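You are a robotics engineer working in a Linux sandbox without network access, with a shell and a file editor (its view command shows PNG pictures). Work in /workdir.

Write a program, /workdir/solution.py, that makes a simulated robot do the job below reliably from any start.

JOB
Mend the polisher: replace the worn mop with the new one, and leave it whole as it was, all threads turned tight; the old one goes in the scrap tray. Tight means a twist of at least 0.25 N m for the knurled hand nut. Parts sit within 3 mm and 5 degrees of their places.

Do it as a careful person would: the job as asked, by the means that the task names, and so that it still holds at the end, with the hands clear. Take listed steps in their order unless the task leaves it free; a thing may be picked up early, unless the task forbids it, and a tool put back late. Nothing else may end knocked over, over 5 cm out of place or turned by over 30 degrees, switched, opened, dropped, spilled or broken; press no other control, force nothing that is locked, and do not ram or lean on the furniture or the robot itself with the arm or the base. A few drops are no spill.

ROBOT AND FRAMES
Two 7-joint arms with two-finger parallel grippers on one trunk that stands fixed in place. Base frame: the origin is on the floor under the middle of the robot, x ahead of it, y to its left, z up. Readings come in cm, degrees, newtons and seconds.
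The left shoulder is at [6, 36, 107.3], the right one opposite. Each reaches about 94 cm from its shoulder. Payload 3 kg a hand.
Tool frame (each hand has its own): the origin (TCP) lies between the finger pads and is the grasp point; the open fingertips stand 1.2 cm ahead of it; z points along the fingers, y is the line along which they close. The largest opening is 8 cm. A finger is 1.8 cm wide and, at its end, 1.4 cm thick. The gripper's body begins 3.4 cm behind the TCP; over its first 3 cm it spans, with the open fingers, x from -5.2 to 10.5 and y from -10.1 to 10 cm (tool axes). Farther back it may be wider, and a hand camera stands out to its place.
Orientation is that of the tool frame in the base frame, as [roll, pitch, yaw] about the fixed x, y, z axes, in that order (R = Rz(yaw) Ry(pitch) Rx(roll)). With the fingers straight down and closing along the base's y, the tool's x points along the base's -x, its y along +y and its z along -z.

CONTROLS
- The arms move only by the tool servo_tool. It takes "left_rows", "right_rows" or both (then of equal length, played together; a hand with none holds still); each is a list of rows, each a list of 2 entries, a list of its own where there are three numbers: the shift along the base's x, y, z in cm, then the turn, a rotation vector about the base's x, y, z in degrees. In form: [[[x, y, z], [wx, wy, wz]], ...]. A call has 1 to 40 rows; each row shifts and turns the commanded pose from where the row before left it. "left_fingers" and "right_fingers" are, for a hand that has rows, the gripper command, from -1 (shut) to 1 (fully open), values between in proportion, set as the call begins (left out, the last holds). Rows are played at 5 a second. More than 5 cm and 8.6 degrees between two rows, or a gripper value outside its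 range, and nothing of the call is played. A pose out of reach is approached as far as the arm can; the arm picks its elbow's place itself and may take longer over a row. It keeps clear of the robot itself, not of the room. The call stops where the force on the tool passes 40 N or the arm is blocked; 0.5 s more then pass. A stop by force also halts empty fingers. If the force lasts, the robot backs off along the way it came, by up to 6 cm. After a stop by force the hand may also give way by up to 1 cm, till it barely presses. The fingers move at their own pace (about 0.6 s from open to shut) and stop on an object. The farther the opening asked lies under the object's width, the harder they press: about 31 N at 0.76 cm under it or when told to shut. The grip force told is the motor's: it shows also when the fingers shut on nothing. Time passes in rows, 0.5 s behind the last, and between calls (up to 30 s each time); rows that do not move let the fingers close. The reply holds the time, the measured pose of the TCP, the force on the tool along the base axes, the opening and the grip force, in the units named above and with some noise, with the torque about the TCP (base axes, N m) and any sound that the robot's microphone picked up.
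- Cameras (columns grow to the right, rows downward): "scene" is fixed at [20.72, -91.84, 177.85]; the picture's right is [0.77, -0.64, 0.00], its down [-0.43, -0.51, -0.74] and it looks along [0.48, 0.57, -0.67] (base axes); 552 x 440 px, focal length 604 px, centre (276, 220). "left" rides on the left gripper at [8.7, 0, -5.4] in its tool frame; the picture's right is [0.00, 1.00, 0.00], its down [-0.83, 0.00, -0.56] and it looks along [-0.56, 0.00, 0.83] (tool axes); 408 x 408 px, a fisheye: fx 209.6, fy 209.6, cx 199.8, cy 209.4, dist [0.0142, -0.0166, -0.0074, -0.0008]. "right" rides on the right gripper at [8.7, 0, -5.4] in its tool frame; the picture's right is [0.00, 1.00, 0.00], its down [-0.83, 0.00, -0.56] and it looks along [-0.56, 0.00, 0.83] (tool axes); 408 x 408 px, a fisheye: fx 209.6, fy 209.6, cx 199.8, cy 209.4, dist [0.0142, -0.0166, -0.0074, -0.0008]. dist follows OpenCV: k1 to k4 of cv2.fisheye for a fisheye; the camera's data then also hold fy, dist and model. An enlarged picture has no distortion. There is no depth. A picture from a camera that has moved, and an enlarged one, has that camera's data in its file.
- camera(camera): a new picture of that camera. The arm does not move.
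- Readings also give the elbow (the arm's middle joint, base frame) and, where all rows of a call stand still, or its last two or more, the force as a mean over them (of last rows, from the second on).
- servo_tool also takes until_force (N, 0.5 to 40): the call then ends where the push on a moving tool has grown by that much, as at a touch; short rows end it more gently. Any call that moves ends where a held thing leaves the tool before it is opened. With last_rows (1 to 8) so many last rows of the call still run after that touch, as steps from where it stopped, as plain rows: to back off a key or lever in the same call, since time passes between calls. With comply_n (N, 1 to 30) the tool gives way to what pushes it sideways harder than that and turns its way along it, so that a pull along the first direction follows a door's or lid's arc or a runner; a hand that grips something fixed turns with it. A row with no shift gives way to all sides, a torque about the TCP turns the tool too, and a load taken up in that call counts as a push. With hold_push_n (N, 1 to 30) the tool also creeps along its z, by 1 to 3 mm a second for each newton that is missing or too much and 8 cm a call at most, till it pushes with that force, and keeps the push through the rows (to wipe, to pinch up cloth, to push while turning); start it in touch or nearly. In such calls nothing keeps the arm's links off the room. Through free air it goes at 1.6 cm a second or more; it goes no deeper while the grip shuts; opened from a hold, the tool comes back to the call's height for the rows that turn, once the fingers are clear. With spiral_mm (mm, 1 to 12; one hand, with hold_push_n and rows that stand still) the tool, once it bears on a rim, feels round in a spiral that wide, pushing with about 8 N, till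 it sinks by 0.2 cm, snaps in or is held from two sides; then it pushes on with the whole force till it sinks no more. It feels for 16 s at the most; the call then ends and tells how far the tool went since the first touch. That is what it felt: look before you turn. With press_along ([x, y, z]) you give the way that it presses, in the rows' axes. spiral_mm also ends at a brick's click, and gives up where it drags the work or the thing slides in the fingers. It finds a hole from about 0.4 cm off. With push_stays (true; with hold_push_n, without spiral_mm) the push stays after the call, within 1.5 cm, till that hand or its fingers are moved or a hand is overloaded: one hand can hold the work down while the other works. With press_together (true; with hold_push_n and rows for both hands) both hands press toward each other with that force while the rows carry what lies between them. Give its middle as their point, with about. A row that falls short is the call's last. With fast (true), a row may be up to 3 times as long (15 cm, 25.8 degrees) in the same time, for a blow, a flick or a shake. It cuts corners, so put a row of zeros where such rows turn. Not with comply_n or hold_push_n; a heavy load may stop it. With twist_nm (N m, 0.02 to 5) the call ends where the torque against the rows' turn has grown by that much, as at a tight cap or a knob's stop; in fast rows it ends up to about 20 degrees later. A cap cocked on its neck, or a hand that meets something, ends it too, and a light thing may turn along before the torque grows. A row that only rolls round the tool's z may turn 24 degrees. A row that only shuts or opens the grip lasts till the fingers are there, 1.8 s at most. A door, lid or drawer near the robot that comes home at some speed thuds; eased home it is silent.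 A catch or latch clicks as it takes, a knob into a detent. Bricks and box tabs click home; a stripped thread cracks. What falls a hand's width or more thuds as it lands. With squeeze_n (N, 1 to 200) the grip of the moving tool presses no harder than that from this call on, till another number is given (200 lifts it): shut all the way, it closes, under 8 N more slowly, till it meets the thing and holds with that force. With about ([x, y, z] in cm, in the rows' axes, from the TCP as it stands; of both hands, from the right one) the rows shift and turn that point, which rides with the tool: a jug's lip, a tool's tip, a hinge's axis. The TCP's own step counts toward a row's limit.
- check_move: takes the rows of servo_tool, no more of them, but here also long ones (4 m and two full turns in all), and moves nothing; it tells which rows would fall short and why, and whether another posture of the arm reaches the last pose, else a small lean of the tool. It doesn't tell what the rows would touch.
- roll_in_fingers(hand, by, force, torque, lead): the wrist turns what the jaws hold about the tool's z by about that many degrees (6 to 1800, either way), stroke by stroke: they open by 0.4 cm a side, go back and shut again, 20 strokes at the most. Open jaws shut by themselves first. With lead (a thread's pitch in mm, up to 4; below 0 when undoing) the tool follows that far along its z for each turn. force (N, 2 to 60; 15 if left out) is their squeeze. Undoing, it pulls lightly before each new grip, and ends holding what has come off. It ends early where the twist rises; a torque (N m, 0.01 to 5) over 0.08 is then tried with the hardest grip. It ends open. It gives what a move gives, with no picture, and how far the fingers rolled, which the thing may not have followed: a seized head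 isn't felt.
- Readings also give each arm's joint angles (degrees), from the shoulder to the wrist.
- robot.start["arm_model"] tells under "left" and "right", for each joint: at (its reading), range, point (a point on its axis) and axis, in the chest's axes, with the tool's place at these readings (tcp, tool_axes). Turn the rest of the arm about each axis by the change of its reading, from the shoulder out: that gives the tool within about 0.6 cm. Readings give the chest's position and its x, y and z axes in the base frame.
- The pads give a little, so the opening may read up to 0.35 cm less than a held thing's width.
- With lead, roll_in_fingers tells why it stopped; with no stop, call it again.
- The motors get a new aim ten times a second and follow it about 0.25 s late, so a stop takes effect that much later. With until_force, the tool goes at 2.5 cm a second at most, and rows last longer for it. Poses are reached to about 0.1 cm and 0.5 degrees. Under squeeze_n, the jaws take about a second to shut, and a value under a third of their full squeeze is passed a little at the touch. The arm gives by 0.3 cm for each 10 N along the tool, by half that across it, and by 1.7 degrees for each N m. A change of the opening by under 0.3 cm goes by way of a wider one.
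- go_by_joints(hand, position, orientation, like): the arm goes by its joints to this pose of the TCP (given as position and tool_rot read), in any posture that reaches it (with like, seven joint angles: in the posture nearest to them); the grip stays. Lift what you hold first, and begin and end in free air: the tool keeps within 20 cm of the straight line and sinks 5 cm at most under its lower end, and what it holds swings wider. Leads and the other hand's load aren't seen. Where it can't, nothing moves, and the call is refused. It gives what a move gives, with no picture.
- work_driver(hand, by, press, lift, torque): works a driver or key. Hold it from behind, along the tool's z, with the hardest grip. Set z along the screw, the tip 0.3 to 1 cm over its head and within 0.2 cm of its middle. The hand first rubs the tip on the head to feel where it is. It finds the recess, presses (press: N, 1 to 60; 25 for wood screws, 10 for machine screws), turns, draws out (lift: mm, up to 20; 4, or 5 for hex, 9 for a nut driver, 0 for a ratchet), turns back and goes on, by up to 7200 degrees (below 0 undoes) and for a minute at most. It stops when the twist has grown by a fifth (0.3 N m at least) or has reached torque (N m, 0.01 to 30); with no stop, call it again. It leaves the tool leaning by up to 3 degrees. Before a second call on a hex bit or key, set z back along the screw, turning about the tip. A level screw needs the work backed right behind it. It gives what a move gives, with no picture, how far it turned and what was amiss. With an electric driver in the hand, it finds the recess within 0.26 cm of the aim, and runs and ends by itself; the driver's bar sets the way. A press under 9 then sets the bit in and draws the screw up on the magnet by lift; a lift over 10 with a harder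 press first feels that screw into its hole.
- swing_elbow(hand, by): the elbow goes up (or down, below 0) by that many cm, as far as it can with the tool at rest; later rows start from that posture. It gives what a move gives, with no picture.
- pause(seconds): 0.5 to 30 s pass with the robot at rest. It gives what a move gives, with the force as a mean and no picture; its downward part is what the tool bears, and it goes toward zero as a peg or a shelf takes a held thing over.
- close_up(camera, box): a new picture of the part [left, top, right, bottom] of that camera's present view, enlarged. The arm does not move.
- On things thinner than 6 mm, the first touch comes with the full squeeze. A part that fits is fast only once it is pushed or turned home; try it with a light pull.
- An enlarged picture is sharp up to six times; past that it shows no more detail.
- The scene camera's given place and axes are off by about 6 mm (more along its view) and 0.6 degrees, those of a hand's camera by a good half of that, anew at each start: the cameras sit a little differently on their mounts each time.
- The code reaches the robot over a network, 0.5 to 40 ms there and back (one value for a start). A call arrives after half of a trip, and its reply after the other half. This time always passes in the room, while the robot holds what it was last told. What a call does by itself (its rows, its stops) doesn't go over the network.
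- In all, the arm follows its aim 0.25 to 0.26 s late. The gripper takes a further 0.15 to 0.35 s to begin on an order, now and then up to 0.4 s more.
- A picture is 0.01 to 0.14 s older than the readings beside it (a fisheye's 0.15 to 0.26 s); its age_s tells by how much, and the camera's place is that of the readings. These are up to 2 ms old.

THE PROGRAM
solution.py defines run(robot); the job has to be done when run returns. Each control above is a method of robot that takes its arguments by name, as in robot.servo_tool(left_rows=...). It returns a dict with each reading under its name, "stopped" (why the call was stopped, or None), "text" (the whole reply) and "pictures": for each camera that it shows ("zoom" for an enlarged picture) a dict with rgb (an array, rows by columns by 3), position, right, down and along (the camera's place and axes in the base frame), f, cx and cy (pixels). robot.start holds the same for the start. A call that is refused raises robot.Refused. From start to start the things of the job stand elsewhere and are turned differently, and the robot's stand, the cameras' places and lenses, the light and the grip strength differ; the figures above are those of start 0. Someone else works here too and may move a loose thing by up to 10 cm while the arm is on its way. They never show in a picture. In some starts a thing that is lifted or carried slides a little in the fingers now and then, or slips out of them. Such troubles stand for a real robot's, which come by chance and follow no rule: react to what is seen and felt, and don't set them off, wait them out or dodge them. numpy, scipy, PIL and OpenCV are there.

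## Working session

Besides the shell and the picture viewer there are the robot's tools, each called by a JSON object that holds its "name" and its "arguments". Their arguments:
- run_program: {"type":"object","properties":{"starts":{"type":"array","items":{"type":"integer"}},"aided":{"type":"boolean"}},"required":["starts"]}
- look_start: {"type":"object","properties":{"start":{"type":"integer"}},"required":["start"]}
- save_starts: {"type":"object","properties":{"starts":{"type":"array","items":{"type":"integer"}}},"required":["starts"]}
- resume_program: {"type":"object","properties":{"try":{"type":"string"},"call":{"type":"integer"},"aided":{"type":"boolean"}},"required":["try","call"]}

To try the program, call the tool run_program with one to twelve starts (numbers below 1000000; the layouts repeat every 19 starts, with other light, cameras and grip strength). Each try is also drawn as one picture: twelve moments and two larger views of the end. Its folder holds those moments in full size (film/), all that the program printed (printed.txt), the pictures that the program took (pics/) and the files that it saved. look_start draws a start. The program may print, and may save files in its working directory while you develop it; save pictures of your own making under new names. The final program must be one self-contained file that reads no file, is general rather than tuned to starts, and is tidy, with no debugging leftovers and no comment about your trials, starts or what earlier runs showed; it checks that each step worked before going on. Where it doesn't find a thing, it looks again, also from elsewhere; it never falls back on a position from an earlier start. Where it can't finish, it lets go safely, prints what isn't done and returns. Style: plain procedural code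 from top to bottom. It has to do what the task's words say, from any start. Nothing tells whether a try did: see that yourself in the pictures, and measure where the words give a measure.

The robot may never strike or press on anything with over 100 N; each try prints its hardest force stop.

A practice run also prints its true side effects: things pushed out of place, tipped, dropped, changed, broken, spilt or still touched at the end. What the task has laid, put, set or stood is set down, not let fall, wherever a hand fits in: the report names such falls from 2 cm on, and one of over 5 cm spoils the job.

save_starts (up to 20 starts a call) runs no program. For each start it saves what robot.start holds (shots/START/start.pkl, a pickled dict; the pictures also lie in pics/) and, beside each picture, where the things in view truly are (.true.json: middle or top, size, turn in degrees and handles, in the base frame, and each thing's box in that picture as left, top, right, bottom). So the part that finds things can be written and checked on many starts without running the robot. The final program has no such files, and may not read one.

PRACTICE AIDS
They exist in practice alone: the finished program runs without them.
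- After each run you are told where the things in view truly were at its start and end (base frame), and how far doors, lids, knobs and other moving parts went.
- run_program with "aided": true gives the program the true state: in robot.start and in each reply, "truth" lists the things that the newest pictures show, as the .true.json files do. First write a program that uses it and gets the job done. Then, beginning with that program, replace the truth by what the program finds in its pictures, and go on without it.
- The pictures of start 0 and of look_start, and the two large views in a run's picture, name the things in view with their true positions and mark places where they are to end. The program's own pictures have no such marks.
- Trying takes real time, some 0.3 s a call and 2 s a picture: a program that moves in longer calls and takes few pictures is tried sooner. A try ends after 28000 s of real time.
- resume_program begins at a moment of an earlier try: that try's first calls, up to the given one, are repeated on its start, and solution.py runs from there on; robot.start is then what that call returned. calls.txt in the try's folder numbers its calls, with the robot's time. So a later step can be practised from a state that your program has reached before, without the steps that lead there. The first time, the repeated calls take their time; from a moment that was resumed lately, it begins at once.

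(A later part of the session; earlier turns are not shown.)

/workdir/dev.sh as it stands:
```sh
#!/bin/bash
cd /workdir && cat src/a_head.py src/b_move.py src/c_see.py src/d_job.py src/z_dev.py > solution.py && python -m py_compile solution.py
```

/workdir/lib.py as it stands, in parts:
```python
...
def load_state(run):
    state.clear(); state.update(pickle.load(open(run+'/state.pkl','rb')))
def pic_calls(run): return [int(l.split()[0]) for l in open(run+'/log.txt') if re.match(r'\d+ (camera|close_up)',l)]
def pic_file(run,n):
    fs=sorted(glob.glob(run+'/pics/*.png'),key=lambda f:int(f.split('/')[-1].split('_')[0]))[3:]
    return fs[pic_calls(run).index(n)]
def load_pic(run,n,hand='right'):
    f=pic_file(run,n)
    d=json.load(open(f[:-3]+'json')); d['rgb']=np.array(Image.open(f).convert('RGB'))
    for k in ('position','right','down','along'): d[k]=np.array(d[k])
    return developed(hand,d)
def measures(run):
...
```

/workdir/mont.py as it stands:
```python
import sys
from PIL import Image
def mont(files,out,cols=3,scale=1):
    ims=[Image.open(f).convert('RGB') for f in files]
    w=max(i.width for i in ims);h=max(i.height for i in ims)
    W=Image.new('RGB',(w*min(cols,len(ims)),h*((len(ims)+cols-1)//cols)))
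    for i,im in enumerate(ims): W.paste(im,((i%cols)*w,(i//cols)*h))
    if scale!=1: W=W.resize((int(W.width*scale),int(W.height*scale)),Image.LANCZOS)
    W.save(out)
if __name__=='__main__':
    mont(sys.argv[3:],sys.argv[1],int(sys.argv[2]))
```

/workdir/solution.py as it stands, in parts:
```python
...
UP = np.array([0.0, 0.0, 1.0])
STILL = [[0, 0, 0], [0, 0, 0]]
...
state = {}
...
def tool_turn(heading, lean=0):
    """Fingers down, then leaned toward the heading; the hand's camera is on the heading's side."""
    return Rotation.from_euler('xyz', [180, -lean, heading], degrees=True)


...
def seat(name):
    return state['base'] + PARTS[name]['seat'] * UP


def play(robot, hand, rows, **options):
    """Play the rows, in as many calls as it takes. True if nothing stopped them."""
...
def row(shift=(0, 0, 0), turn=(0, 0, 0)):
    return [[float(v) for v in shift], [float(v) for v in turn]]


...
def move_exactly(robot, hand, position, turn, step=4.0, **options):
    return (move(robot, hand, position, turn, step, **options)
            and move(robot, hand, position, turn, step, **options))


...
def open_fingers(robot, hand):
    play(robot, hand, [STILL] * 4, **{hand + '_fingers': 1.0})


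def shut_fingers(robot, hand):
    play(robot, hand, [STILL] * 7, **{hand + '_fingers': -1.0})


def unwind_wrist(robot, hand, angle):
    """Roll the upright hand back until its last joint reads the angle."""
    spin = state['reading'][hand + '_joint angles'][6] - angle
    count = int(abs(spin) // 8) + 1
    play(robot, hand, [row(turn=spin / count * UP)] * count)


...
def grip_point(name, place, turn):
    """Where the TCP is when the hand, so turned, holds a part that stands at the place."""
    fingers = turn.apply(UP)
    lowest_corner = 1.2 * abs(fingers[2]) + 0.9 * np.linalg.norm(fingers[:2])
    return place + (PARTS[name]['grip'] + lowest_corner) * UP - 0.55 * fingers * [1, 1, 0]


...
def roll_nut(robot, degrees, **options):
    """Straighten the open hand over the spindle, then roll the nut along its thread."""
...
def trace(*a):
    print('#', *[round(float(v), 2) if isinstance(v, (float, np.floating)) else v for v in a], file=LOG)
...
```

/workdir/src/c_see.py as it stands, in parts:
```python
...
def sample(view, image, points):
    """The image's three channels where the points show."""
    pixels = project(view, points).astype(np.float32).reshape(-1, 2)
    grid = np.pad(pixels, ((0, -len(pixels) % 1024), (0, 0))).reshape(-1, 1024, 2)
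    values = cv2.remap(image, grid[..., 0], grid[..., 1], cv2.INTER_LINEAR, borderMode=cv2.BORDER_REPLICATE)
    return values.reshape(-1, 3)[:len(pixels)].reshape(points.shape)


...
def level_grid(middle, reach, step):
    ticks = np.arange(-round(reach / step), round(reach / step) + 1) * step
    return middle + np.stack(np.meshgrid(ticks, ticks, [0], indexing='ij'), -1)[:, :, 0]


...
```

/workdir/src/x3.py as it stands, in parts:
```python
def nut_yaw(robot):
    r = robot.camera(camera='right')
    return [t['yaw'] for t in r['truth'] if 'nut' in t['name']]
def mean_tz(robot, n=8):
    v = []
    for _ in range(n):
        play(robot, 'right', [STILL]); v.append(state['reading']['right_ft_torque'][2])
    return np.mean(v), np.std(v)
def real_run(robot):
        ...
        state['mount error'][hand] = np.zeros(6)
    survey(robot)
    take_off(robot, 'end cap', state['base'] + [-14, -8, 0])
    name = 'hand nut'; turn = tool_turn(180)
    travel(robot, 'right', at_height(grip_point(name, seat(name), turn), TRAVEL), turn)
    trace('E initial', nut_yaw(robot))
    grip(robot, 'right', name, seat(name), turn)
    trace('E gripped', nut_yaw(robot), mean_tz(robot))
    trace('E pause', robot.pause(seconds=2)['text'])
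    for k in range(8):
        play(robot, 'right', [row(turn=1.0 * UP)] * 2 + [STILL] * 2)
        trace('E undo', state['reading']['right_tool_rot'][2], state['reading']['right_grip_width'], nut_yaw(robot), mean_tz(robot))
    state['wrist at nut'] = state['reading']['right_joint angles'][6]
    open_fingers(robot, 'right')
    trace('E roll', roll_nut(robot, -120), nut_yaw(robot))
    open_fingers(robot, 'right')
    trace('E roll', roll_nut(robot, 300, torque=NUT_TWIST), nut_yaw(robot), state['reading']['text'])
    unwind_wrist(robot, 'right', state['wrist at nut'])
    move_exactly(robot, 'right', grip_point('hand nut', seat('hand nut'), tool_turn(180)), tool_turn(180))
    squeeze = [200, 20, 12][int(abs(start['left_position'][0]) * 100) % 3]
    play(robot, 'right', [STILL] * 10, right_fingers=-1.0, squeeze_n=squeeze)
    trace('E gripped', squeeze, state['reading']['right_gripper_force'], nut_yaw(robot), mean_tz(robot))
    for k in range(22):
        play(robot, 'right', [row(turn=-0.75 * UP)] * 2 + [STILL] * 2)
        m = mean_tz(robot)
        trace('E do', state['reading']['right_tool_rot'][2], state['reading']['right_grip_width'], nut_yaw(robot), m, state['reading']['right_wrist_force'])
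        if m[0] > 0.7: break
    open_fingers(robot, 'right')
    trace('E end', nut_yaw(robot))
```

```bash
cd /workdir && for s in 0 8 10; do echo == $s; grep '^# E' runs/019_start$s/log.txt | grep -vE 'E pause' | sed -E 's/np.float64//g; s/([0-9]\.[0-9]{2})[0-9]+/\1/g' | cut -c1-110; done; grep -A22 '^# E pause' runs/019_start0/log.txt | cut -c1-200 | head -24
```

```text
== 0
# E initial [-90.0]
# E gripped [-90.0] ((0.03), (0.02))
# E undo -178.3 4.34 [-88.0] ((0.00), (0.04))
# E undo -176.2 4.34 [-86.0] ((0.02), (0.02))
# E undo -174.4 4.34 [-85.0] ((-0.03), (0.01))
# E undo -172.2 4.34 [-83.0] ((-0.04), (0.02))
# E undo -170.1 4.34 [-81.0] ((-0.03), (0.02))
# E undo -168.4 4.34 [-79.0] ((-0.01), (0.01))
# E undo -166.0 4.34 [-77.0] ((-0.02), (0.01))
# E undo -164.2 4.34 [-75.0] ((-0.00), (0.02))
# E roll  [45.0]
# E roll the twist at the wrist rose to the torque asked for [-116.0] t: 206.2
# E gripped 200 30.3 [-116.0] ((-0.05), (0.17))
# E do 178.5 4.32 [-116.0] ((-0.09), (0.21)) [-2.0, -2.9, 0.6]
# E do 176.8 4.28 [-116.0] ((-0.14), (0.18)) [0.7, -3.8, -0.5]
# E do 175.1 4.24 [-116.0] ((-0.02), (0.16)) [0.1, -2.3, 0.0]
# E do 173.5 4.24 [-115.0] ((-0.19), (0.19)) [1.1, -2.7, 1.2]
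# E do 172.0 4.23 [-115.0] ((-0.10), (0.24)) [1.9, -4.1, 0.4]
# E do 170.6 4.23 [-115.0] ((0.09), (0.24)) [4.1, -2.9, 0.1]
# E do 169.6 4.23 [-115.0] ((0.16), (0.24)) [0.2, -5.8, -0.3]
# E do 168.3 4.23 [-116.0] ((0.25), (0.25)) [1.9, -6.6, -0.4]
# E do 167.0 4.23 [-116.0] ((0.28), (0.16)) [-0.8, -5.7, -0.2]
# E do 165.3 4.23 [-117.0] ((0.25), (0.16)) [-0.8, -5.9, 1.0]
# E do 164.0 4.28 [-118.0] ((0.31), (0.15)) [0.4, -3.5, 0.3]
# E do 162.6 4.25 [-118.0] ((0.34), (0.21)) [0.8, -5.5, 0.2]
# E do 160.8 4.28 [-118.0] ((0.26), (0.12)) [1.8, -3.7, 0.8]
# E do 159.2 4.3 [-119.0] ((0.25), (0.15)) [-3.6, -5.4, -1.2]
# E do 157.8 4.28 [-119.0] ((0.23), (0.15)) [-1.8, -3.7, 0.6]
# E do 156.3 4.32 [-119.0] ((0.22), (0.18)) [-0.3, -6.6, -0.3]
# E do 154.6 4.34 [-119.0] ((0.18), (0.13)) [-2.6, -6.3, 2.6]
# E do 153.0 4.35 [-119.0] ((0.14), (0.18)) [-2.9, -5.0, 0.4]
# E do 151.4 4.35 [-119.0] ((0.10), (0.19)) [-2.7, -3.4, 0.4]
# E do 150.0 4.35 [-119.0] ((0.04), (0.14)) [1.7, -3.0, -0.7]
# E do 148.2 4.35 [-119.0] ((0.07), (0.14)) [-1.6, -2.2, 0.4]
# E do 146.9 4.34 [-119.0] ((0.01), (0.14)) [-3.3, -2.2, 0.2]
# E end [-119.0]
== 8
# E initial [-90.0]
# E gripped [-90.0] ((0.01), (0.03))
# E undo -178.2 4.32 [-88.0] ((0.00), (0.04))
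# E undo -176.3 4.32 [-86.0] ((-0.04), (0.03))
# E undo -174.1 4.32 [-84.0] ((-0.03), (0.01))
# E undo -172.4 4.32 [-82.0] ((-0.04), (0.01))
# E undo -170.2 4.32 [-80.0] ((-0.02), (0.01))
# E undo -168.3 4.32 [-78.0] ((-0.01), (0.03))
# E undo -166.0 4.32 [-76.0] ((-0.03), (0.02))
# E undo -164.2 4.32 [-75.0] ((-0.03), (0.01))
# E roll  [45.0]
# E roll the twist at the wrist rose to the torque asked for [-116.0] t: 198.2
# E gripped 20 17.9 [-116.0] ((-0.02), (0.10))
# E do 178.7 4.34 [-116.0] ((0.13), (0.04)) [1.7, -2.3, -0.8]
# E do 177.0 4.33 [-116.0] ((-0.08), (0.12)) [2.9, -2.0, -0.3]
# E do 175.6 4.3 [-116.0] ((-0.09), (0.10)) [4.2, -0.4, -0.3]
# E do 174.0 4.27 [-116.0] ((-0.16), (0.07)) [0.1, 0.1, 0.1]
# E do 172.6 4.24 [-115.0] ((-0.16), (0.09)) [1.3, -3.6, -0.3]
# E do 171.0 4.21 [-115.0] ((-0.14), (0.19)) [-2.9, -3.9, -0.4]
# E do 169.6 4.21 [-115.0] ((0.04), (0.11)) [2.0, -4.8, -0.3]
# E do 168.4 4.21 [-115.0] ((0.20), (0.14)) [-1.1, -4.2, 1.4]
# E do 167.0 4.27 [-116.0] ((0.33), (0.08)) [0.2, -3.5, 0.8]
# E do 165.7 4.26 [-116.0] ((0.17), (0.08)) [1.8, -3.6, 0.0]
# E do 164.0 4.27 [-116.0] ((0.22), (0.07)) [0.5, -4.1, -1.0]
# E do 162.4 4.3 [-116.0] ((0.30), (0.04)) [1.3, -2.7, 0.1]
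# E do 160.9 4.29 [-116.0] ((0.3), (0.05)) [0.3, -3.9, -0.3]
# E do 159.5 4.32 [-117.0] ((0.13), (0.11)) [-0.9, -4.3, 0.4]
# E do 157.9 4.33 [-117.0] ((0.08), (0.07)) [-0.8, -3.5, 0.7]
# E do 156.1 4.34 [-117.0] ((0.07), (0.13)) [-3.3, -4.4, 0.9]
# E do 154.9 4.34 [-117.0] ((0.08), (0.10)) [0.7, -3.8, 0.5]
# E do 152.9 4.38 [-117.0] ((0.11), (0.06)) [0.2, -4.0, 0.3]
# E do 151.6 4.33 [-117.0] ((0.09), (0.11)) [-2.0, -5.1, 1.9]
# E do 150.0 4.33 [-117.0] ((0.02), (0.10)) [-0.6, -3.3, 0.2]
# E do 148.5 4.34 [-117.0] ((0.07), (0.05)) [-0.4, -2.2, -0.1]
# E do 147.1 4.34 [-117.0] ((-0.03), (0.13)) [-1.1, -4.2, -0.3]
# E end [-117.0]
== 10
# E initial [-90.0]
# E gripped [-90.0] ((-0.03), (0.02))
# E undo -178.1 4.33 [-88.0] ((-0.05), (0.02))
# E undo -175.9 4.33 [-86.0] ((-0.05), (0.02))
# E undo -174.0 4.33 [-84.0] ((-0.02), (0.03))
# E undo -172.1 4.33 [-82.0] ((-0.04), (0.01))
# E undo -170.2 4.33 [-81.0] ((-0.02), (0.01))
# E undo -168.0 4.33 [-78.0] ((-0.03), (0.01))
# E undo -166.2 4.33 [-77.0] ((-0.02), (0.01))
# E undo -164.1 4.33 [-75.0] ((-0.03), (0.02))
# E roll  [45.0]
# E roll the twist at the wrist rose to the torque asked for [-117.0] t: 201.3
# E gripped 12 10.7 [-117.0] ((-0.02), (0.07))
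# E do 178.7 4.34 [-117.0] ((0.10), (0.07)) [-0.1, 3.0, 0.5]
# E do 177.2 4.33 [-117.0] ((0.06), (0.07)) [-2.4, 2.0, -0.1]
# E do 175.7 4.33 [-117.0] ((0.04), (0.03)) [-0.7, 3.6, 0.0]
# E do 174.3 4.32 [-117.0] ((0.07), (0.04)) [-0.1, 3.5, -0.2]
# E do 172.6 4.31 [-117.0] ((0.01), (0.06)) [0.2, 4.1, -0.6]
# E do 171.3 4.29 [-117.0] ((0.03), (0.06)) [-1.1, 3.5, -0.2]
# E do 169.8 4.27 [-117.0] ((-0.02), (0.06)) [-5.1, 2.5, 0.7]
# E do 168.1 4.24 [-117.0] ((0.08), (0.02)) [-1.6, 2.1, 0.5]
# E do 167.1 4.24 [-117.0] ((0.19), (0.08)) [0.1, 4.6, 0.5]
# E do 165.6 4.25 [-117.0] ((0.18), (0.05)) [0.8, 3.1, 0.0]
# E do 164.0 4.31 [-117.0] ((0.14), (0.07)) [0.7, 3.2, -0.9]
# E do 162.6 4.32 [-117.0] ((0.17), (0.10)) [-0.9, 2.2, 0.3]
# E do 160.9 4.29 [-117.0] ((0.14), (0.10)) [0.0, 4.6, -1.1]
# E do 159.5 4.3 [-118.0] ((0.09), (0.07)) [-1.8, 3.3, -0.1]
# E do 157.8 4.35 [-118.0] ((0.12), (0.10)) [-3.0, 2.0, 0.5]
# E do 156.2 4.35 [-118.0] ((0.09), (0.12)) [-2.3, 4.7, 1.8]
# E do 154.7 4.37 [-118.0] ((0.08), (0.10)) [-0.2, 3.5, 0.1]
# E do 153.4 4.37 [-118.0] ((0.05), (0.06)) [0.0, 3.8, 0.0]
# E do 151.9 4.37 [-118.0] ((0.06), (0.11)) [-4.6, 3.0, 1.7]
# E do 150.1 4.37 [-118.0] ((0.02), (0.06)) [0.4, 3.1, -0.2]
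# E do 148.6 4.37 [-118.0] ((0.00), (0.08)) [0.8, 3.8, 0.7]
# E do 147.2 4.36 [-118.0] ((-0.02), (0.07)) [1.0, 2.3, 0.6]
# E end [-118.0]
# E pause t: 93.3
left_position: [62.13, 34.0, 109.99]
left_tool_rot: [180.0, 0.0, -180.0]
left_wrist_force: [0.5, -0.3, 0.1]
left_mean force: [-0.12, 0.07, -0.2]
left_ft_torque: [-0.02, 0.01, 0.01]
left_grip_width: 7.98
left_gripper_force: 0.0
left_joint angles: [8.9, 1.3, -6.9, 112.6, 0.2, 66.1, 1.9]
left_elbow: [15.08, 35.78, 138.74]
right_position: [78.63, -19.0, 91.18]
right_tool_rot: [179.5, -0.2, -180.0]
right_wrist_force: [-0.6, -0.6, -0.3]
right_mean force: [-0.39, -0.57, 0.23]
right_ft_torque: [0.24, -0.08, -0.01]
right_grip_width: 4.34
right_gripper_force: 30.8
right_joint angles: [10.8, 45.5, 3.2, 73.9, -2.0, 60.7, 14.0]
right_elbow: [33.68, -30.52, 123.4]
chest position: [-0.01, -0.0, 107.29]
chest axes: [[1.0, 0.0, 0.0], [0.0, 1.0, 0.0], [0.0, 0.0, 1.0]]
68 r 94.6 [78.62, -19.0, 91.19] [179.6, 0.0, -178.3] F [2.95, -1.48, 1.93] Tz -0.12 w 4.34 30.7 q7 12.6 {'rows': 4} 
69 camera
```

```bash
cd /workdir && python - <<'EOF'
s=open('src/x3.py').read()
i=s.index("    trace('E pause'")
s=s[:i]+'''    state['wrist at nut'] = state['reading']['right_joint angles'][6]
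    mode = int(abs(start['left_position'][0]) * 100) % 3
    trace('E mode', mode)
    if mode != 1:
        play(robot, 'right', [row(turn=3.0 * UP)] * 2 + [STILL] * 2)
        for k in range(22):
            play(robot, 'right', [row(turn=-1.0 * UP)] * 2 + [STILL] * 2)
            m = mean_tz(robot, 10)
            trace('E do', state['reading']['right_tool_rot'][2], state['reading']['right_grip_width'], nut_yaw(robot), m)
    else:
        open_fingers(robot, 'right')
        trace('E roll', roll_nut(robot, -60), nut_yaw(robot))
        for tq in (0.1, 0.2, 0.25, 0.3, 0.4):
            open_fingers(robot, 'right')
            trace('E roll', tq, roll_nut(robot, 200, torque=tq), nut_yaw(robot))
    for tq in (0.4, 0.4, 0.5, 0.6, 0.6, 0.8):
        open_fingers(robot, 'right')
        trace('E roll', tq, roll_nut(robot, 200, torque=tq), nut_yaw(robot), state['reading']['right_tool_rot'], [l for l in state['reading']['text'].split('\\n') if not l.startswith(('left', 'right', 'chest'))])
    open_fingers(robot, 'right')
    trace('E end', nut_yaw(robot))
'''
open('src/x3.py','w').write(s)
EOF
./dev.sh && cat src/x3.py >> solution.py
```

```text
(no output)
```

{"name": "run_program", "arguments": {"starts": [0,8,10], "aided": true}}

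```text
start 0: the program ran to its end; ended at 482 s after 369 calls; force stops 0; side effects: none; picture: runs/020_start0/film.png
truly, at the start (base frame, cm): new mop middle [78.3, -36.8, 75.6], turned 16.0 degrees; cotton mop middle [78.5, -19.0, 86.8], turned -90.0 degrees; clamp flange middle [78.5, -19.0, 89.0], turned -90.0 degrees; knurled hand nut middle [78.5, -19.0, 90.5], turned -90.0 degrees; end cap middle [78.5, -19.0, 92.4], turned -90.0 degrees; worn mop middle [78.5, -19.0, 81.6], turned -90.0 degrees; scrap tray top [84.5, 23.0, 74.4], turned -90.0 degrees
truly, at the end (base frame, cm): new mop middle [78.3, -36.8, 75.6], turned 16.0 degrees; cotton mop middle [78.5, -19.0, 86.8], turned -91.0 degrees; clamp flange middle [78.5, -19.0, 89.0], turned -91.0 degrees; knurled hand nut middle [78.5, -19.0, 90.5], turned -117.0 degrees; end cap middle [64.5, -27.0, 74.9], turned -90.0 degrees; worn mop middle [78.5, -19.0, 81.6], turned -90.0 degrees; scrap tray top [84.5, 23.0, 74.4], turned -90.0 degrees; leaflet middle [104.4, -23.8, 87.3], turned -94.0 degrees; scrap tray middle [84.5, 23.0, 75.2], turned -90.0 degrees

start 8: the program ran to its end; ended at 366 s after 140 calls; force stops 0; side effects: none; picture: runs/020_start8/film.png
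truly, at the start (base frame, cm): new mop middle [81.4, -37.2, 75.6], turned -83.0 degrees; cotton mop middle [78.5, -19.0, 86.8], turned -90.0 degrees; clamp flange middle [78.5, -19.0, 89.0], turned -90.0 degrees; knurled hand nut middle [78.5, -19.0, 90.5], turned -90.0 degrees; end cap middle [78.5, -19.0, 92.4], turned -90.0 degrees; worn mop middle [78.5, -19.0, 81.6], turned -90.0 degrees; scrap tray top [84.5, 23.0, 74.4], turned -90.0 degrees
truly, at the end (base frame, cm): new mop middle [81.4, -37.2, 75.6], turned -83.0 degrees; cotton mop middle [78.5, -19.0, 86.8], turned -90.0 degrees; clamp flange middle [78.5, -19.0, 89.0], turned -90.0 degrees; knurled hand nut middle [78.5, -19.0, 90.5], turned -121.0 degrees; end cap middle [64.5, -26.8, 74.9], turned -90.0 degrees; worn mop middle [78.5, -19.0, 81.6], turned -90.0 degrees; scrap tray top [84.5, 23.0, 74.4], turned -90.0 degrees; leaflet middle [102.6, -12.6, 87.3], turned -92.0 degrees; scrap tray middle [84.5, 23.0, 75.2], turned -90.0 degrees

start 10: the program ran to its end; ended at 428 s after 369 calls; force stops 0; side effects: none; picture: runs/020_start10/film.png
truly, at the start (base frame, cm): new mop middle [71.2, -34.2, 75.6], turned -20.0 degrees; cotton mop middle [78.5, -19.0, 86.8], turned -90.0 degrees; clamp flange middle [78.5, -19.0, 89.0], turned -90.0 degrees; knurled hand nut middle [78.5, -19.0, 90.5], turned -90.0 degrees; end cap middle [78.5, -19.0, 92.4], turned -90.0 degrees; worn mop middle [78.5, -19.0, 81.6], turned -90.0 degrees; scrap tray top [84.5, 23.0, 74.4], turned -90.0 degrees
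truly, at the end (base frame, cm): new mop middle [71.2, -34.2, 75.6], turned -20.0 degrees; cotton mop middle [78.5, -19.0, 86.8], turned -91.0 degrees; clamp flange middle [78.5, -19.0, 89.0], turned -91.0 degrees; knurled hand nut middle [78.5, -19.0, 90.5], turned -121.0 degrees; end cap middle [62.5, -25.0, 74.9], turned -90.0 degrees; worn mop middle [78.5, -19.0, 81.6], turned -90.0 degrees; scrap tray top [84.5, 23.0, 74.4], turned -90.0 degrees; leaflet middle [107.0, -20.6, 87.3], turned -81.0 degrees; scrap tray middle [84.5, 23.0, 75.2], turned -90.0 degrees
```

```bash
cd /workdir && for s in 0 8 10; do echo == $s; grep -E '^# E|heard' runs/020_start$s/log.txt | sed -E 's/np.float64//g; s/([0-9]\.[0-9]{2})[0-9]+/\1/g' | cut -c1-330; done
```

```text
== 0
38 r 56.0 [78.57, -18.83, 95.67] [-180.0, 0.1, -179.9] F [0.32, -0.33, 0.25] Tz 0.02 w 2.14 31.2 q7 14.2 {'rows': 14, 'until_force': 25}  heard: pop
# E initial [-90.0]
# E gripped [-90.0] ((0.00), (0.02))
# E mode 0
# E do -176.0 4.36 [-86.0] ((0.06), (0.02))
# E do -178.0 4.36 [-88.0] ((0.06), (0.02))
# E do 180.0 4.36 [-90.0] ((0.07), (0.02))
# E do 178.1 4.36 [-91.0] ((0.01), (0.04))
# E do 176.1 4.36 [-93.0] ((0.06), (0.03))
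# E do 174.2 4.36 [-95.0] ((0.08), (0.03))
# E do 172.3 4.36 [-96.0] ((0.07), (0.03))
# E do 169.9 4.36 [-99.0] ((0.07), (0.04))
# E do 167.9 4.36 [-100.0] ((0.09), (0.06))
# E do 166.0 4.35 [-102.0] ((0.05), (0.09))
# E do 163.9 4.35 [-103.0] ((0.02), (0.12))
# E do 162.0 4.32 [-103.0] ((0.00), (0.11))
# E do 160.0 4.31 [-104.0] ((-0.01), (0.13))
# E do 157.9 4.29 [-103.0] ((-0.08), (0.09))
# E do 155.7 4.25 [-103.0] ((-0.07), (0.10))
# E do 153.9 4.24 [-103.0] ((-0.04), (0.10))
# E do 152.0 4.24 [-104.0] ((-0.00), (0.18))
# E do 150.0 4.24 [-105.0] ((0.22), (0.08))
# E do 148.0 4.24 [-107.0] ((0.12), (0.15))
# E do 146.1 4.24 [-108.0] ((0.19), (0.14))
# E do 144.4 4.24 [-110.0] ((0.21), (0.13))
# E do 142.4 4.24 [-111.0] ((0.25), (0.11))
# E roll 0.4 the twist at the wrist rose to the torque asked for [-112.0] [-180.0, -0.1, 171.5] ['t: 309.9', 'fingers rolled: 1.0', 'strokes: 2', 'stopped: the twist at the wrist rose to the torque asked for']
# E roll 0.4 the twist at the wrist rose to the torque asked for [-110.0] [-180.0, 0.0, 173.5] ['t: 328.1', 'fingers rolled: 2.0', 'strokes: 2', 'stopped: the twist at the wrist rose to the torque asked for']
# E roll 0.5 the twist at the wrist rose to the torque asked for [-114.0] [-180.0, 0.0, -132.8] ['t: 373.7', 'fingers rolled: 125.0', 'strokes: 5', 'stopped: the twist at the wrist rose to the torque asked for']
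# E roll 0.6  [-116.0] [-179.9, 0.1, -140.4] ['t: 411.8', 'fingers rolled: 200.0', 'strokes: 4']
# E roll 0.6  [-116.0] [179.2, 0.5, 159.1] ['t: 452.3', 'fingers rolled: 200.0', 'strokes: 5']
# E roll 0.8  [-117.0] [-179.8, 0.5, 159.9] ['t: 479.9', 'fingers rolled: 200.0', 'strokes: 3']
# E end [-117.0]
== 8
38 r 54.4 [78.63, -18.75, 95.69] [179.8, 0.0, -180.0] F [-0.37, 0.15, 0.18] Tz 0.01 w 2.13 36.3 q7 15.5 {'rows': 14, 'until_force': 25}  heard: pop
# E initial [-90.0]
# E gripped [-90.0] ((0.02), (0.01))
# E mode 1
# E roll  [-30.0]
# E roll 0.1 the twist at the wrist rose to the torque asked for [-83.0]
# E roll 0.2 the twist at the wrist rose to the torque asked for [-94.0]
# E roll 0.25 the twist at the wrist rose to the torque asked for [-107.0]
# E roll 0.3 the twist at the wrist rose to the torque asked for [-110.0]
# E roll 0.4 the twist at the wrist rose to the torque asked for [-112.0]
# E roll 0.4 the twist at the wrist rose to the torque asked for [-113.0] [180.0, 0.1, 172.2] ['t: 211.3', 'fingers rolled: 1.0', 'strokes: 2', 'stopped: the twist at the wrist rose to the torque asked for']
# E roll 0.4 the twist at the wrist rose to the torque asked for [-113.0] [180.0, -0.3, 168.3] ['t: 229.8', 'fingers rolled: 1.0', 'strokes: 2', 'stopped: the twist at the wrist rose to the torque asked for']
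# E roll 0.5 the twist at the wrist rose to the torque asked for [-114.0] [-179.9, 0.2, 110.5] ['t: 260.2', 'fingers rolled: 68.0', 'strokes: 4', 'stopped: the twist at the wrist rose to the torque asked for']
# E roll 0.6 the twist at the wrist rose to the torque asked for [-119.0] [-180.0, -0.3, -162.8] ['t: 296.1', 'fingers rolled: 160.0', 'strokes: 4', 'stopped: the twist at the wrist rose to the torque asked for']
# E roll 0.6  [-120.0] [179.9, 0.0, 148.9] ['t: 330.9', 'fingers rolled: 200.0', 'strokes: 5']
# E roll 0.8 the twist at the wrist rose to the torque asked for [-121.0] [179.8, 0.7, -107.8] ['t: 364.5', 'fingers rolled: 127.0', 'strokes: 4', 'stopped: the twist at the wrist rose to the torque asked for']
# E end [-121.0]
== 10
38 r 54.6 [78.63, -19.03, 95.74] [179.9, 0.1, -180.0] F [0.0, -0.2, 0.07] Tz -0.02 w 2.1 38.7 q7 14.4 {'rows': 14, 'until_force': 25}  heard: pop
# E initial [-90.0]
# E gripped [-90.0] ((-0.04), (0.02))
# E mode 2
# E do -175.7 4.34 [-86.0] ((0.03), (0.02))
# E do -177.6 4.34 [-87.0] ((0.04), (0.02))
# E do -179.7 4.34 [-89.0] ((0.05), (0.03))
# E do 178.4 4.34 [-91.0] ((0.04), (0.05))
# E do 176.3 4.34 [-93.0] ((0.05), (0.03))
# E do 174.4 4.34 [-95.0] ((0.08), (0.04))
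# E do 172.2 4.34 [-97.0] ((0.08), (0.02))
# E do 170.3 4.34 [-99.0] ((0.11), (0.06))
# E do 168.2 4.34 [-100.0] ((0.12), (0.12))
# E do 166.2 4.34 [-102.0] ((-5.55e-18), (0.16))
# E do 164.1 4.34 [-104.0] ((-0.13), (0.09))
# E do 162.2 4.34 [-105.0] ((0.05), (0.20))
# E do 160.0 4.32 [-106.0] ((0.01), (0.20))
# E do 158.0 4.31 [-106.0] ((-0.03), (0.15))
# E do 156.2 4.28 [-106.0] ((-0.08), (0.17))
# E do 154.2 4.24 [-106.0] ((-0.08), (0.17))
# E do 151.9 4.2 [-105.0] ((-0.16), (0.18))
# E do 150.2 4.2 [-106.0] ((0.00), (0.24))
# E do 148.4 4.2 [-107.0] ((0.05), (0.25))
# E do 146.3 4.2 [-108.0] ((0.06), (0.22))
# E do 144.5 4.2 [-110.0] ((0.12), (0.20))
# E do 142.7 4.2 [-111.0] ((0.22), (0.18))
# E roll 0.4 the twist at the wrist rose to the torque asked for [-113.0] [-180.0, 0.2, 172.9] ['t: 294.9', 'fingers rolled: 7.0', 'strokes: 2', 'stopped: the twist at the wrist rose to the torque asked for']
# E roll 0.4 the twist at the wrist rose to the torque asked for [-117.0] [-179.9, -0.2, 101.7] ['t: 327.4', 'fingers rolled: 60.0', 'strokes: 4', 'stopped: the twist at the wrist rose to the torque asked for']
# E roll 0.5 the twist at the wrist rose to the torque asked for [-117.0] [-180.0, 0.1, 168.2] ['t: 349.1', 'fingers rolled: 1.0', 'strokes: 2', 'stopped: the twist at the wrist rose to the torque asked for']
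# E roll 0.6 the twist at the wrist rose to the torque asked for [-117.0] [180.0, 0.1, 166.4] ['t: 368.1', 'fingers rolled: 1.0', 'strokes: 2', 'stopped: the twist at the wrist rose to the torque asked for']
# E roll 0.6  [-121.0] [-179.9, -0.2, 101.2] ['t: 402.4', 'fingers rolled: 200.0', 'strokes: 3']
# E roll 0.8 the twist at the wrist rose to the torque asked for [-121.0] [-180.0, 0.1, -178.7] ['t: 426.8', 'fingers rolled: 58.0', 'strokes: 2', 'stopped: the twist at the wrist rose to the torque asked for']
# E end [-121.0]
```

```bash
cd /workdir && python - <<'EOF'
s=open('src/x3.py').read()
i=s.index("    state['wrist at nut']")
s=s[:i]+'''    state['wrist at nut'] = state['reading']['right_joint angles'][6]
    mode = int(abs(start['left_position'][0]) * 100) % 3
    trace('E mode', mode)
    open_fingers(robot, 'right')
    trace('E roll', roll_nut(robot, 200, torque=0.4), nut_yaw(robot))
    for speed, n in [(4, 10), (4, 10), (8, 6), (8, 6), (15, 4), (15, 4), (23, 3), (23, 3)][2 * mode:]:
        open_fingers(robot, 'right')
        unwind_wrist(robot, 'right', state['wrist at nut'])
        move_exactly(robot, 'right', grip_point('hand nut', seat('hand nut'), tool_turn(180)), tool_turn(180))
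        shut_fingers(robot, 'right')
        y0 = nut_yaw(robot)
        play(robot, 'right', [row(turn=-speed * UP)] * n)
        trace('E twist', speed, n, y0, nut_yaw(robot), state['reading']['right_gripper_force'], state['reading']['right_grip_width'], state['reading']['right_wrist_force'], state['reading']['stopped'])
    open_fingers(robot, 'right')
    unwind_wrist(robot, 'right', state['wrist at nut'])
    move_exactly(robot, 'right', grip_point('hand nut', seat('hand nut'), tool_turn(180)), tool_turn(180))
    shut_fingers(robot, 'right')
    for k in range(16):
        play(robot, 'right', [row(turn=-1.0 * UP)] * 2)
        m = mean_tz(robot, 6)
        trace('E do', state['reading']['right_tool_rot'][2], state['reading']['right_grip_width'], nut_yaw(robot), m)
    open_fingers(robot, 'right')
    trace('E end', nut_yaw(robot))
'''
open('src/x3.py','w').write(s)
EOF
./dev.sh && cat src/x3.py >> solution.py
```

```text
(no output)
```

{"name": "run_program", "arguments": {"starts": [0,8,10], "aided": true}}

```text
start 0: the program ran to its end; ended at 293 s after 271 calls; force stops 0; side effects: none; picture: runs/021_start0/film.png
truly, at the start (base frame, cm): new mop middle [78.3, -36.8, 75.6], turned 16.0 degrees; cotton mop middle [78.5, -19.0, 86.8], turned -90.0 degrees; clamp flange middle [78.5, -19.0, 89.0], turned -90.0 degrees; knurled hand nut middle [78.5, -19.0, 90.5], turned -90.0 degrees; end cap middle [78.5, -19.0, 92.4], turned -90.0 degrees; worn mop middle [78.5, -19.0, 81.6], turned -90.0 degrees; scrap tray top [84.5, 23.0, 74.4], turned -90.0 degrees
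truly, at the end (base frame, cm): new mop middle [78.3, -36.8, 75.6], turned 16.0 degrees; cotton mop middle [78.5, -19.0, 86.8], turned -90.0 degrees; clamp flange middle [78.5, -19.0, 89.0], turned -90.0 degrees; knurled hand nut middle [78.5, -19.0, 90.5], turned -129.0 degrees; end cap middle [64.7, -27.1, 74.9], turned -90.0 degrees; worn mop middle [78.5, -19.0, 81.6], turned -90.0 degrees; scrap tray top [84.5, 23.0, 74.4], turned -90.0 degrees; leaflet middle [104.4, -23.8, 87.3], turned -94.0 degrees; scrap tray middle [84.5, 23.0, 75.2], turned -90.0 degrees

start 8: the program ran to its end; ended at 262 s after 255 calls; force stops 0; side effects: none; picture: runs/021_start8/film.png
truly, at the start (base frame, cm): new mop middle [81.4, -37.2, 75.6], turned -83.0 degrees; cotton mop middle [78.5, -19.0, 86.8], turned -90.0 degrees; clamp flange middle [78.5, -19.0, 89.0], turned -90.0 degrees; knurled hand nut middle [78.5, -19.0, 90.5], turned -90.0 degrees; end cap middle [78.5, -19.0, 92.4], turned -90.0 degrees; worn mop middle [78.5, -19.0, 81.6], turned -90.0 degrees; scrap tray top [84.5, 23.0, 74.4], turned -90.0 degrees
truly, at the end (base frame, cm): new mop middle [81.4, -37.2, 75.6], turned -83.0 degrees; cotton mop middle [78.5, -19.0, 86.8], turned -90.0 degrees; clamp flange middle [78.5, -19.0, 89.0], turned -90.0 degrees; knurled hand nut middle [78.5, -19.0, 90.5], turned -130.0 degrees; end cap middle [64.5, -26.9, 74.9], turned -90.0 degrees; worn mop middle [78.5, -19.0, 81.6], turned -90.0 degrees; scrap tray top [84.5, 23.0, 74.4], turned -90.0 degrees; leaflet middle [102.6, -12.6, 87.3], turned -92.0 degrees; scrap tray middle [84.5, 23.0, 75.2], turned -90.0 degrees

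start 10: the program ran to its end; ended at 246 s after 239 calls; force stops 0; side effects: none; picture: runs/021_start10/film.png
truly, at the start (base frame, cm): new mop middle [71.2, -34.2, 75.6], turned -20.0 degrees; cotton mop middle [78.5, -19.0, 86.8], turned -90.0 degrees; clamp flange middle [78.5, -19.0, 89.0], turned -90.0 degrees; knurled hand nut middle [78.5, -19.0, 90.5], turned -90.0 degrees; end cap middle [78.5, -19.0, 92.4], turned -90.0 degrees; worn mop middle [78.5, -19.0, 81.6], turned -90.0 degrees; scrap tray top [84.5, 23.0, 74.4], turned -90.0 degrees
truly, at the end (base frame, cm): new mop middle [71.2, -34.2, 75.6], turned -20.0 degrees; cotton mop middle [78.5, -19.0, 86.8], turned -90.0 degrees; clamp flange middle [78.5, -19.0, 89.0], turned -90.0 degrees; knurled hand nut middle [78.5, -19.0, 90.5], turned -134.0 degrees; end cap middle [62.5, -25.0, 74.9], turned -90.0 degrees; worn mop middle [78.5, -19.0, 81.6], turned -90.0 degrees; scrap tray top [84.5, 23.0, 74.4], turned -90.0 degrees; leaflet middle [107.0, -20.6, 87.3], turned -81.0 degrees; scrap tray middle [84.5, 23.0, 75.2], turned -90.0 degrees
```

```bash
cd /workdir && for s in 0 8 10; do echo == $s; grep -E '^# E|heard' runs/021_start$s/log.txt | grep -v 'heard: pop' | sed -E 's/np.float64//g; s/([0-9]\.[0-9]{2})[0-9]+/\1/g' | cut -c1-200; done
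```

```text
== 0
# E initial [-90.0]
# E gripped [-90.0] ((-0.01), (0.01))
# E mode 0
# E roll the twist at the wrist rose to the torque asked for [-111.0]
# E twist 4 10 [-111.0] [-120.0] 29.5 4.28 [-3.6, -4.8, 1.3] None
# E twist 4 10 [-120.0] [-120.0] 28.7 4.28 [-2.6, -5.8, 1.8] None
# E twist 8 6 [-120.0] [-121.0] 27.3 4.24 [-4.4, -2.5, 1.0] None
# E twist 8 6 [-121.0] [-121.0] 26.3 4.21 [-5.4, -4.0, 1.2] None
# E twist 15 4 [-121.0] [-123.0] 30.6 4.33 [-2.6, -0.8, -0.6] None
# E twist 15 4 [-123.0] [-124.0] 30.2 4.33 [-1.9, -1.4, 0.5] None
# E twist 23 3 [-124.0] [-125.0] 31.3 4.31 [-0.1, -3.3, -0.1] None
# E twist 23 3 [-125.0] [-129.0] 30.8 4.35 [-4.0, -2.1, 1.3] None
# E do 178.5 4.28 [-129.0] ((0.31), (0.21))
# E do 176.5 4.32 [-129.0] ((0.25), (0.22))
# E do 174.5 4.32 [-129.0] ((0.15), (0.18))
# E do 172.3 4.33 [-129.0] ((0.26), (0.19))
# E do 170.0 4.33 [-129.0] ((0.05), (0.18))
# E do 168.0 4.32 [-129.0] ((0.10), (0.17))
# E do 166.0 4.31 [-129.0] ((0.09), (0.16))
# E do 163.7 4.28 [-129.0] ((-0.08), (0.23))
# E do 161.5 4.24 [-129.0] ((-0.14), (0.19))
# E do 159.6 4.23 [-129.0] ((-0.16), (0.23))
# E do 157.6 4.25 [-128.0] ((-0.09), (0.22))
# E do 156.1 4.25 [-129.0] ((0.22), (0.29))
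# E do 154.5 4.25 [-129.0] ((0.57), (0.19))
# E do 152.6 4.26 [-129.0] ((0.35), (0.10))
# E do 150.4 4.28 [-129.0] ((0.38), (0.04))
# E do 148.6 4.29 [-129.0] ((0.19), (0.09))
# E end [-129.0]
== 8
# E initial [-90.0]
# E gripped [-90.0] ((0.02), (0.02))
# E mode 1
# E roll the twist at the wrist rose to the torque asked for [-112.0]
# E twist 8 6 [-112.0] [-121.0] 34.5 4.2 [-3.8, -5.0, 0.9] None
# E twist 8 6 [-121.0] [-122.0] 33.2 4.19 [3.3, -2.3, -0.4] None
# E twist 15 4 [-122.0] [-122.0] 36.9 4.34 [-4.0, -5.9, -0.5] None
# E twist 15 4 [-122.0] [-123.0] 34.5 4.34 [-4.2, -0.9, -0.4] None
# E twist 23 3 [-123.0] [-128.0] 36.0 4.3 [0.4, -1.6, 0.2] None
# E twist 23 3 [-128.0] [-129.0] 36.4 4.33 [-2.3, -2.8, 0.1] None
# E do 178.4 4.29 [-129.0] ((0.37), (0.19))
# E do 176.4 4.28 [-129.0] ((0.38), (0.16))
# E do 174.4 4.31 [-129.0] ((0.29), (0.20))
# E do 172.3 4.32 [-129.0] ((0.14), (0.21))
# E do 170.1 4.32 [-129.0] ((0.04), (0.17))
# E do 167.9 4.32 [-129.0] ((0.22), (0.18))
# E do 165.9 4.31 [-129.0] ((0.07), (0.25))
# E do 163.8 4.31 [-129.0] ((0.03), (0.18))
# E do 161.7 4.27 [-129.0] ((-0.06), (0.27))
# E do 159.6 4.25 [-129.0] ((-0.26), (0.11))
# E do 157.4 4.25 [-129.0] ((-0.21), (0.28))
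# E do 155.9 4.25 [-129.0] ((0.19), (0.28))
# E do 154.5 4.25 [-129.0] ((0.27), (0.24))
# E do 152.7 4.24 [-129.0] ((0.52), (0.12))
# E do 150.6 4.25 [-130.0] ((0.46), (0.18))
# E do 148.3 4.3 [-130.0] ((0.33), (0.16))
# E end [-130.0]
== 10
# E initial [-90.0]
# E gripped [-90.0] ((-0.00), (0.02))
# E mode 2
# E roll the twist at the wrist rose to the torque asked for [-107.0]
# E twist 15 4 [-107.0] [-130.0] 36.7 4.27 [-5.1, -1.8, 0.9] None
# E twist 15 4 [-130.0] [-130.0] 33.0 4.22 [-4.3, -2.0, 2.1] None
# E twist 23 3 [-130.0] [-133.0] 38.3 4.3 [-3.1, -3.3, 0.3] None
# E twist 23 3 [-133.0] [-133.0] 35.7 4.32 [-1.5, -3.3, 0.2] None
# E do 179.1 4.21 [-134.0] ((0.50), (0.23))
# E do 176.9 4.27 [-134.0] ((0.42), (0.28))
# E do 174.7 4.3 [-134.0] ((0.44), (0.20))
# E do 172.5 4.27 [-134.0] ((0.22), (0.17))
# E do 170.5 4.3 [-134.0] ((0.20), (0.25))
# E do 168.6 4.29 [-134.0] ((0.16), (0.20))
# E do 166.3 4.29 [-134.0] ((0.30), (0.13))
# E do 164.3 4.29 [-134.0] ((0.27), (0.18))
# E do 162.1 4.3 [-134.0] ((0.09), (0.16))
# E do 160.1 4.33 [-134.0] ((-0.01), (0.27))
# E do 157.8 4.27 [-134.0] ((-0.03), (0.26))
# E do 155.8 4.25 [-134.0] ((-0.12), (0.16))
# E do 153.6 4.21 [-134.0] ((-0.09), (0.17))
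# E do 151.8 4.21 [-134.0] ((-0.04), (0.40))
# E do 150.5 4.21 [-134.0] ((0.17), (0.32))
# E do 149.0 4.21 [-134.0] ((0.50), (0.31))
# E end [-134.0]
```

```bash
cd /workdir && grep -nE 'camera|close_up|# spot|# measure' runs/018_start24/log.txt | tail -22 | cut -c1-120; python - <<'EOF'
exec(open('/workdir/lib.py').read())
from mont import mont
run='runs/018_start24'
c=pic_calls(run)
r2='runs/018_start16'
c2=[n for n in pic_calls(r2) if n>43][:1]
mont([pic_file(r2,c2[0])]+[pic_file(run,n) for n in c[-5:]],'/tmp/m.png',3)
EOF
```

```text
315:262 close_up
316:# measure new mop [ 78.49 -13.94  94.25] [-0.05 -0.02  0.  ] 0.47 0.51
334:278 close_up
335:# measure new mop [ 78.6  -13.9   80.01] [ 0.07 -0.02  0.  ] 0.63 0.97
341:284 close_up
342:# measure spacer [ 91.8  -46.08  74.01] [0.9  0.33 0.  ] 0.29 0.16
355:297 close_up
356:# measure spacer [ 92.03 -45.9   74.01] [0.23 0.18 0.  ] 0.32 0.16
368:308 close_up
369:# measure spacer [ 78.52 -14.24  94.24] [ 0.01 -0.38  0.  ] 0.54 0.07
389:327 close_up
390:# measure spacer [ 91.81 -45.99  74.01] [-0.2  -0.19  0.  ] 0.33 0.21
401:338 close_up
402:# measure spacer [ 78.46 -14.2   94.23] [-0.04 -0.33  0.  ] 0.53 0.07
422:357 close_up
423:# measure spacer [ 91.72 -45.85  74.01] [-0.09  0.04  0.  ] 0.33 0.18
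434:368 close_up
435:# measure spacer [ 78.45 -14.18  94.2 ] [ 0.   -0.32  0.  ] 0.53 0.08
455:387 close_up
456:# measure spacer [ 91.6  -45.7   74.01] [-0.23  0.13  0.  ] 0.32 0.19
467:398 close_up
468:# measure spacer [ 78.38 -14.12  94.31] [-0.18 -0.23  0.  ] 0.52 0.06
```

View /tmp/m.png

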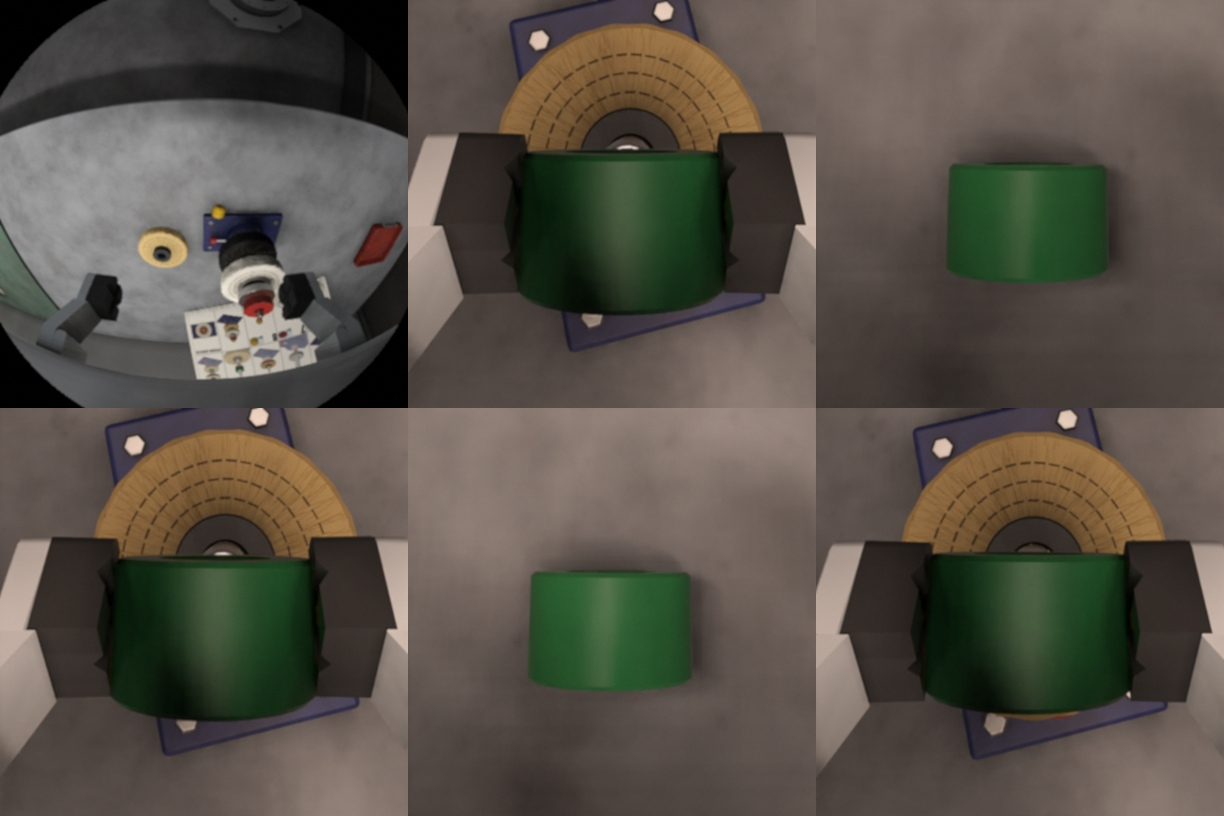

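```bash
cd /workdir && python - <<'EOF'
exec(open('/workdir/lib.py').read())
run='runs/018_start16'
load_state(run)
c=[n for n in pic_calls(run) if n>43][:1]
v=load_pic(run,c[0])
print(state['base'], v['position'])
g=level_grid(state['base']+1.0*UP,14,0.05)
im=sample(v,v['rgb'].astype(np.float32),g).astype(np.uint8)[::-1,::-1].copy()
for k in range(0,561,40):
    im[k,::4]=255; im[::4,k]=255
run='runs/018_start24'
m=[x for x in measures(run) if x[2]=='new mop']
b=np.array(Image.open(pic_file(run,278)).convert('RGB').resize((561,561)))
Image.fromarray(np.hstack([im,b])).save('/tmp/m.png')
EOF
ls runs/018_start24/film | head -20
```

```text
[ 78.52 -19.15  74.01] [ 52.35 -27.34 105.16]
00_0s.png
01_27s.png
02_45s.png
03_68s.png
04_127s.png
05_222s.png
06_320s.png
07_379s.png
08_469s.png
09_580s.png
10_680s.png
11_795s.png
```

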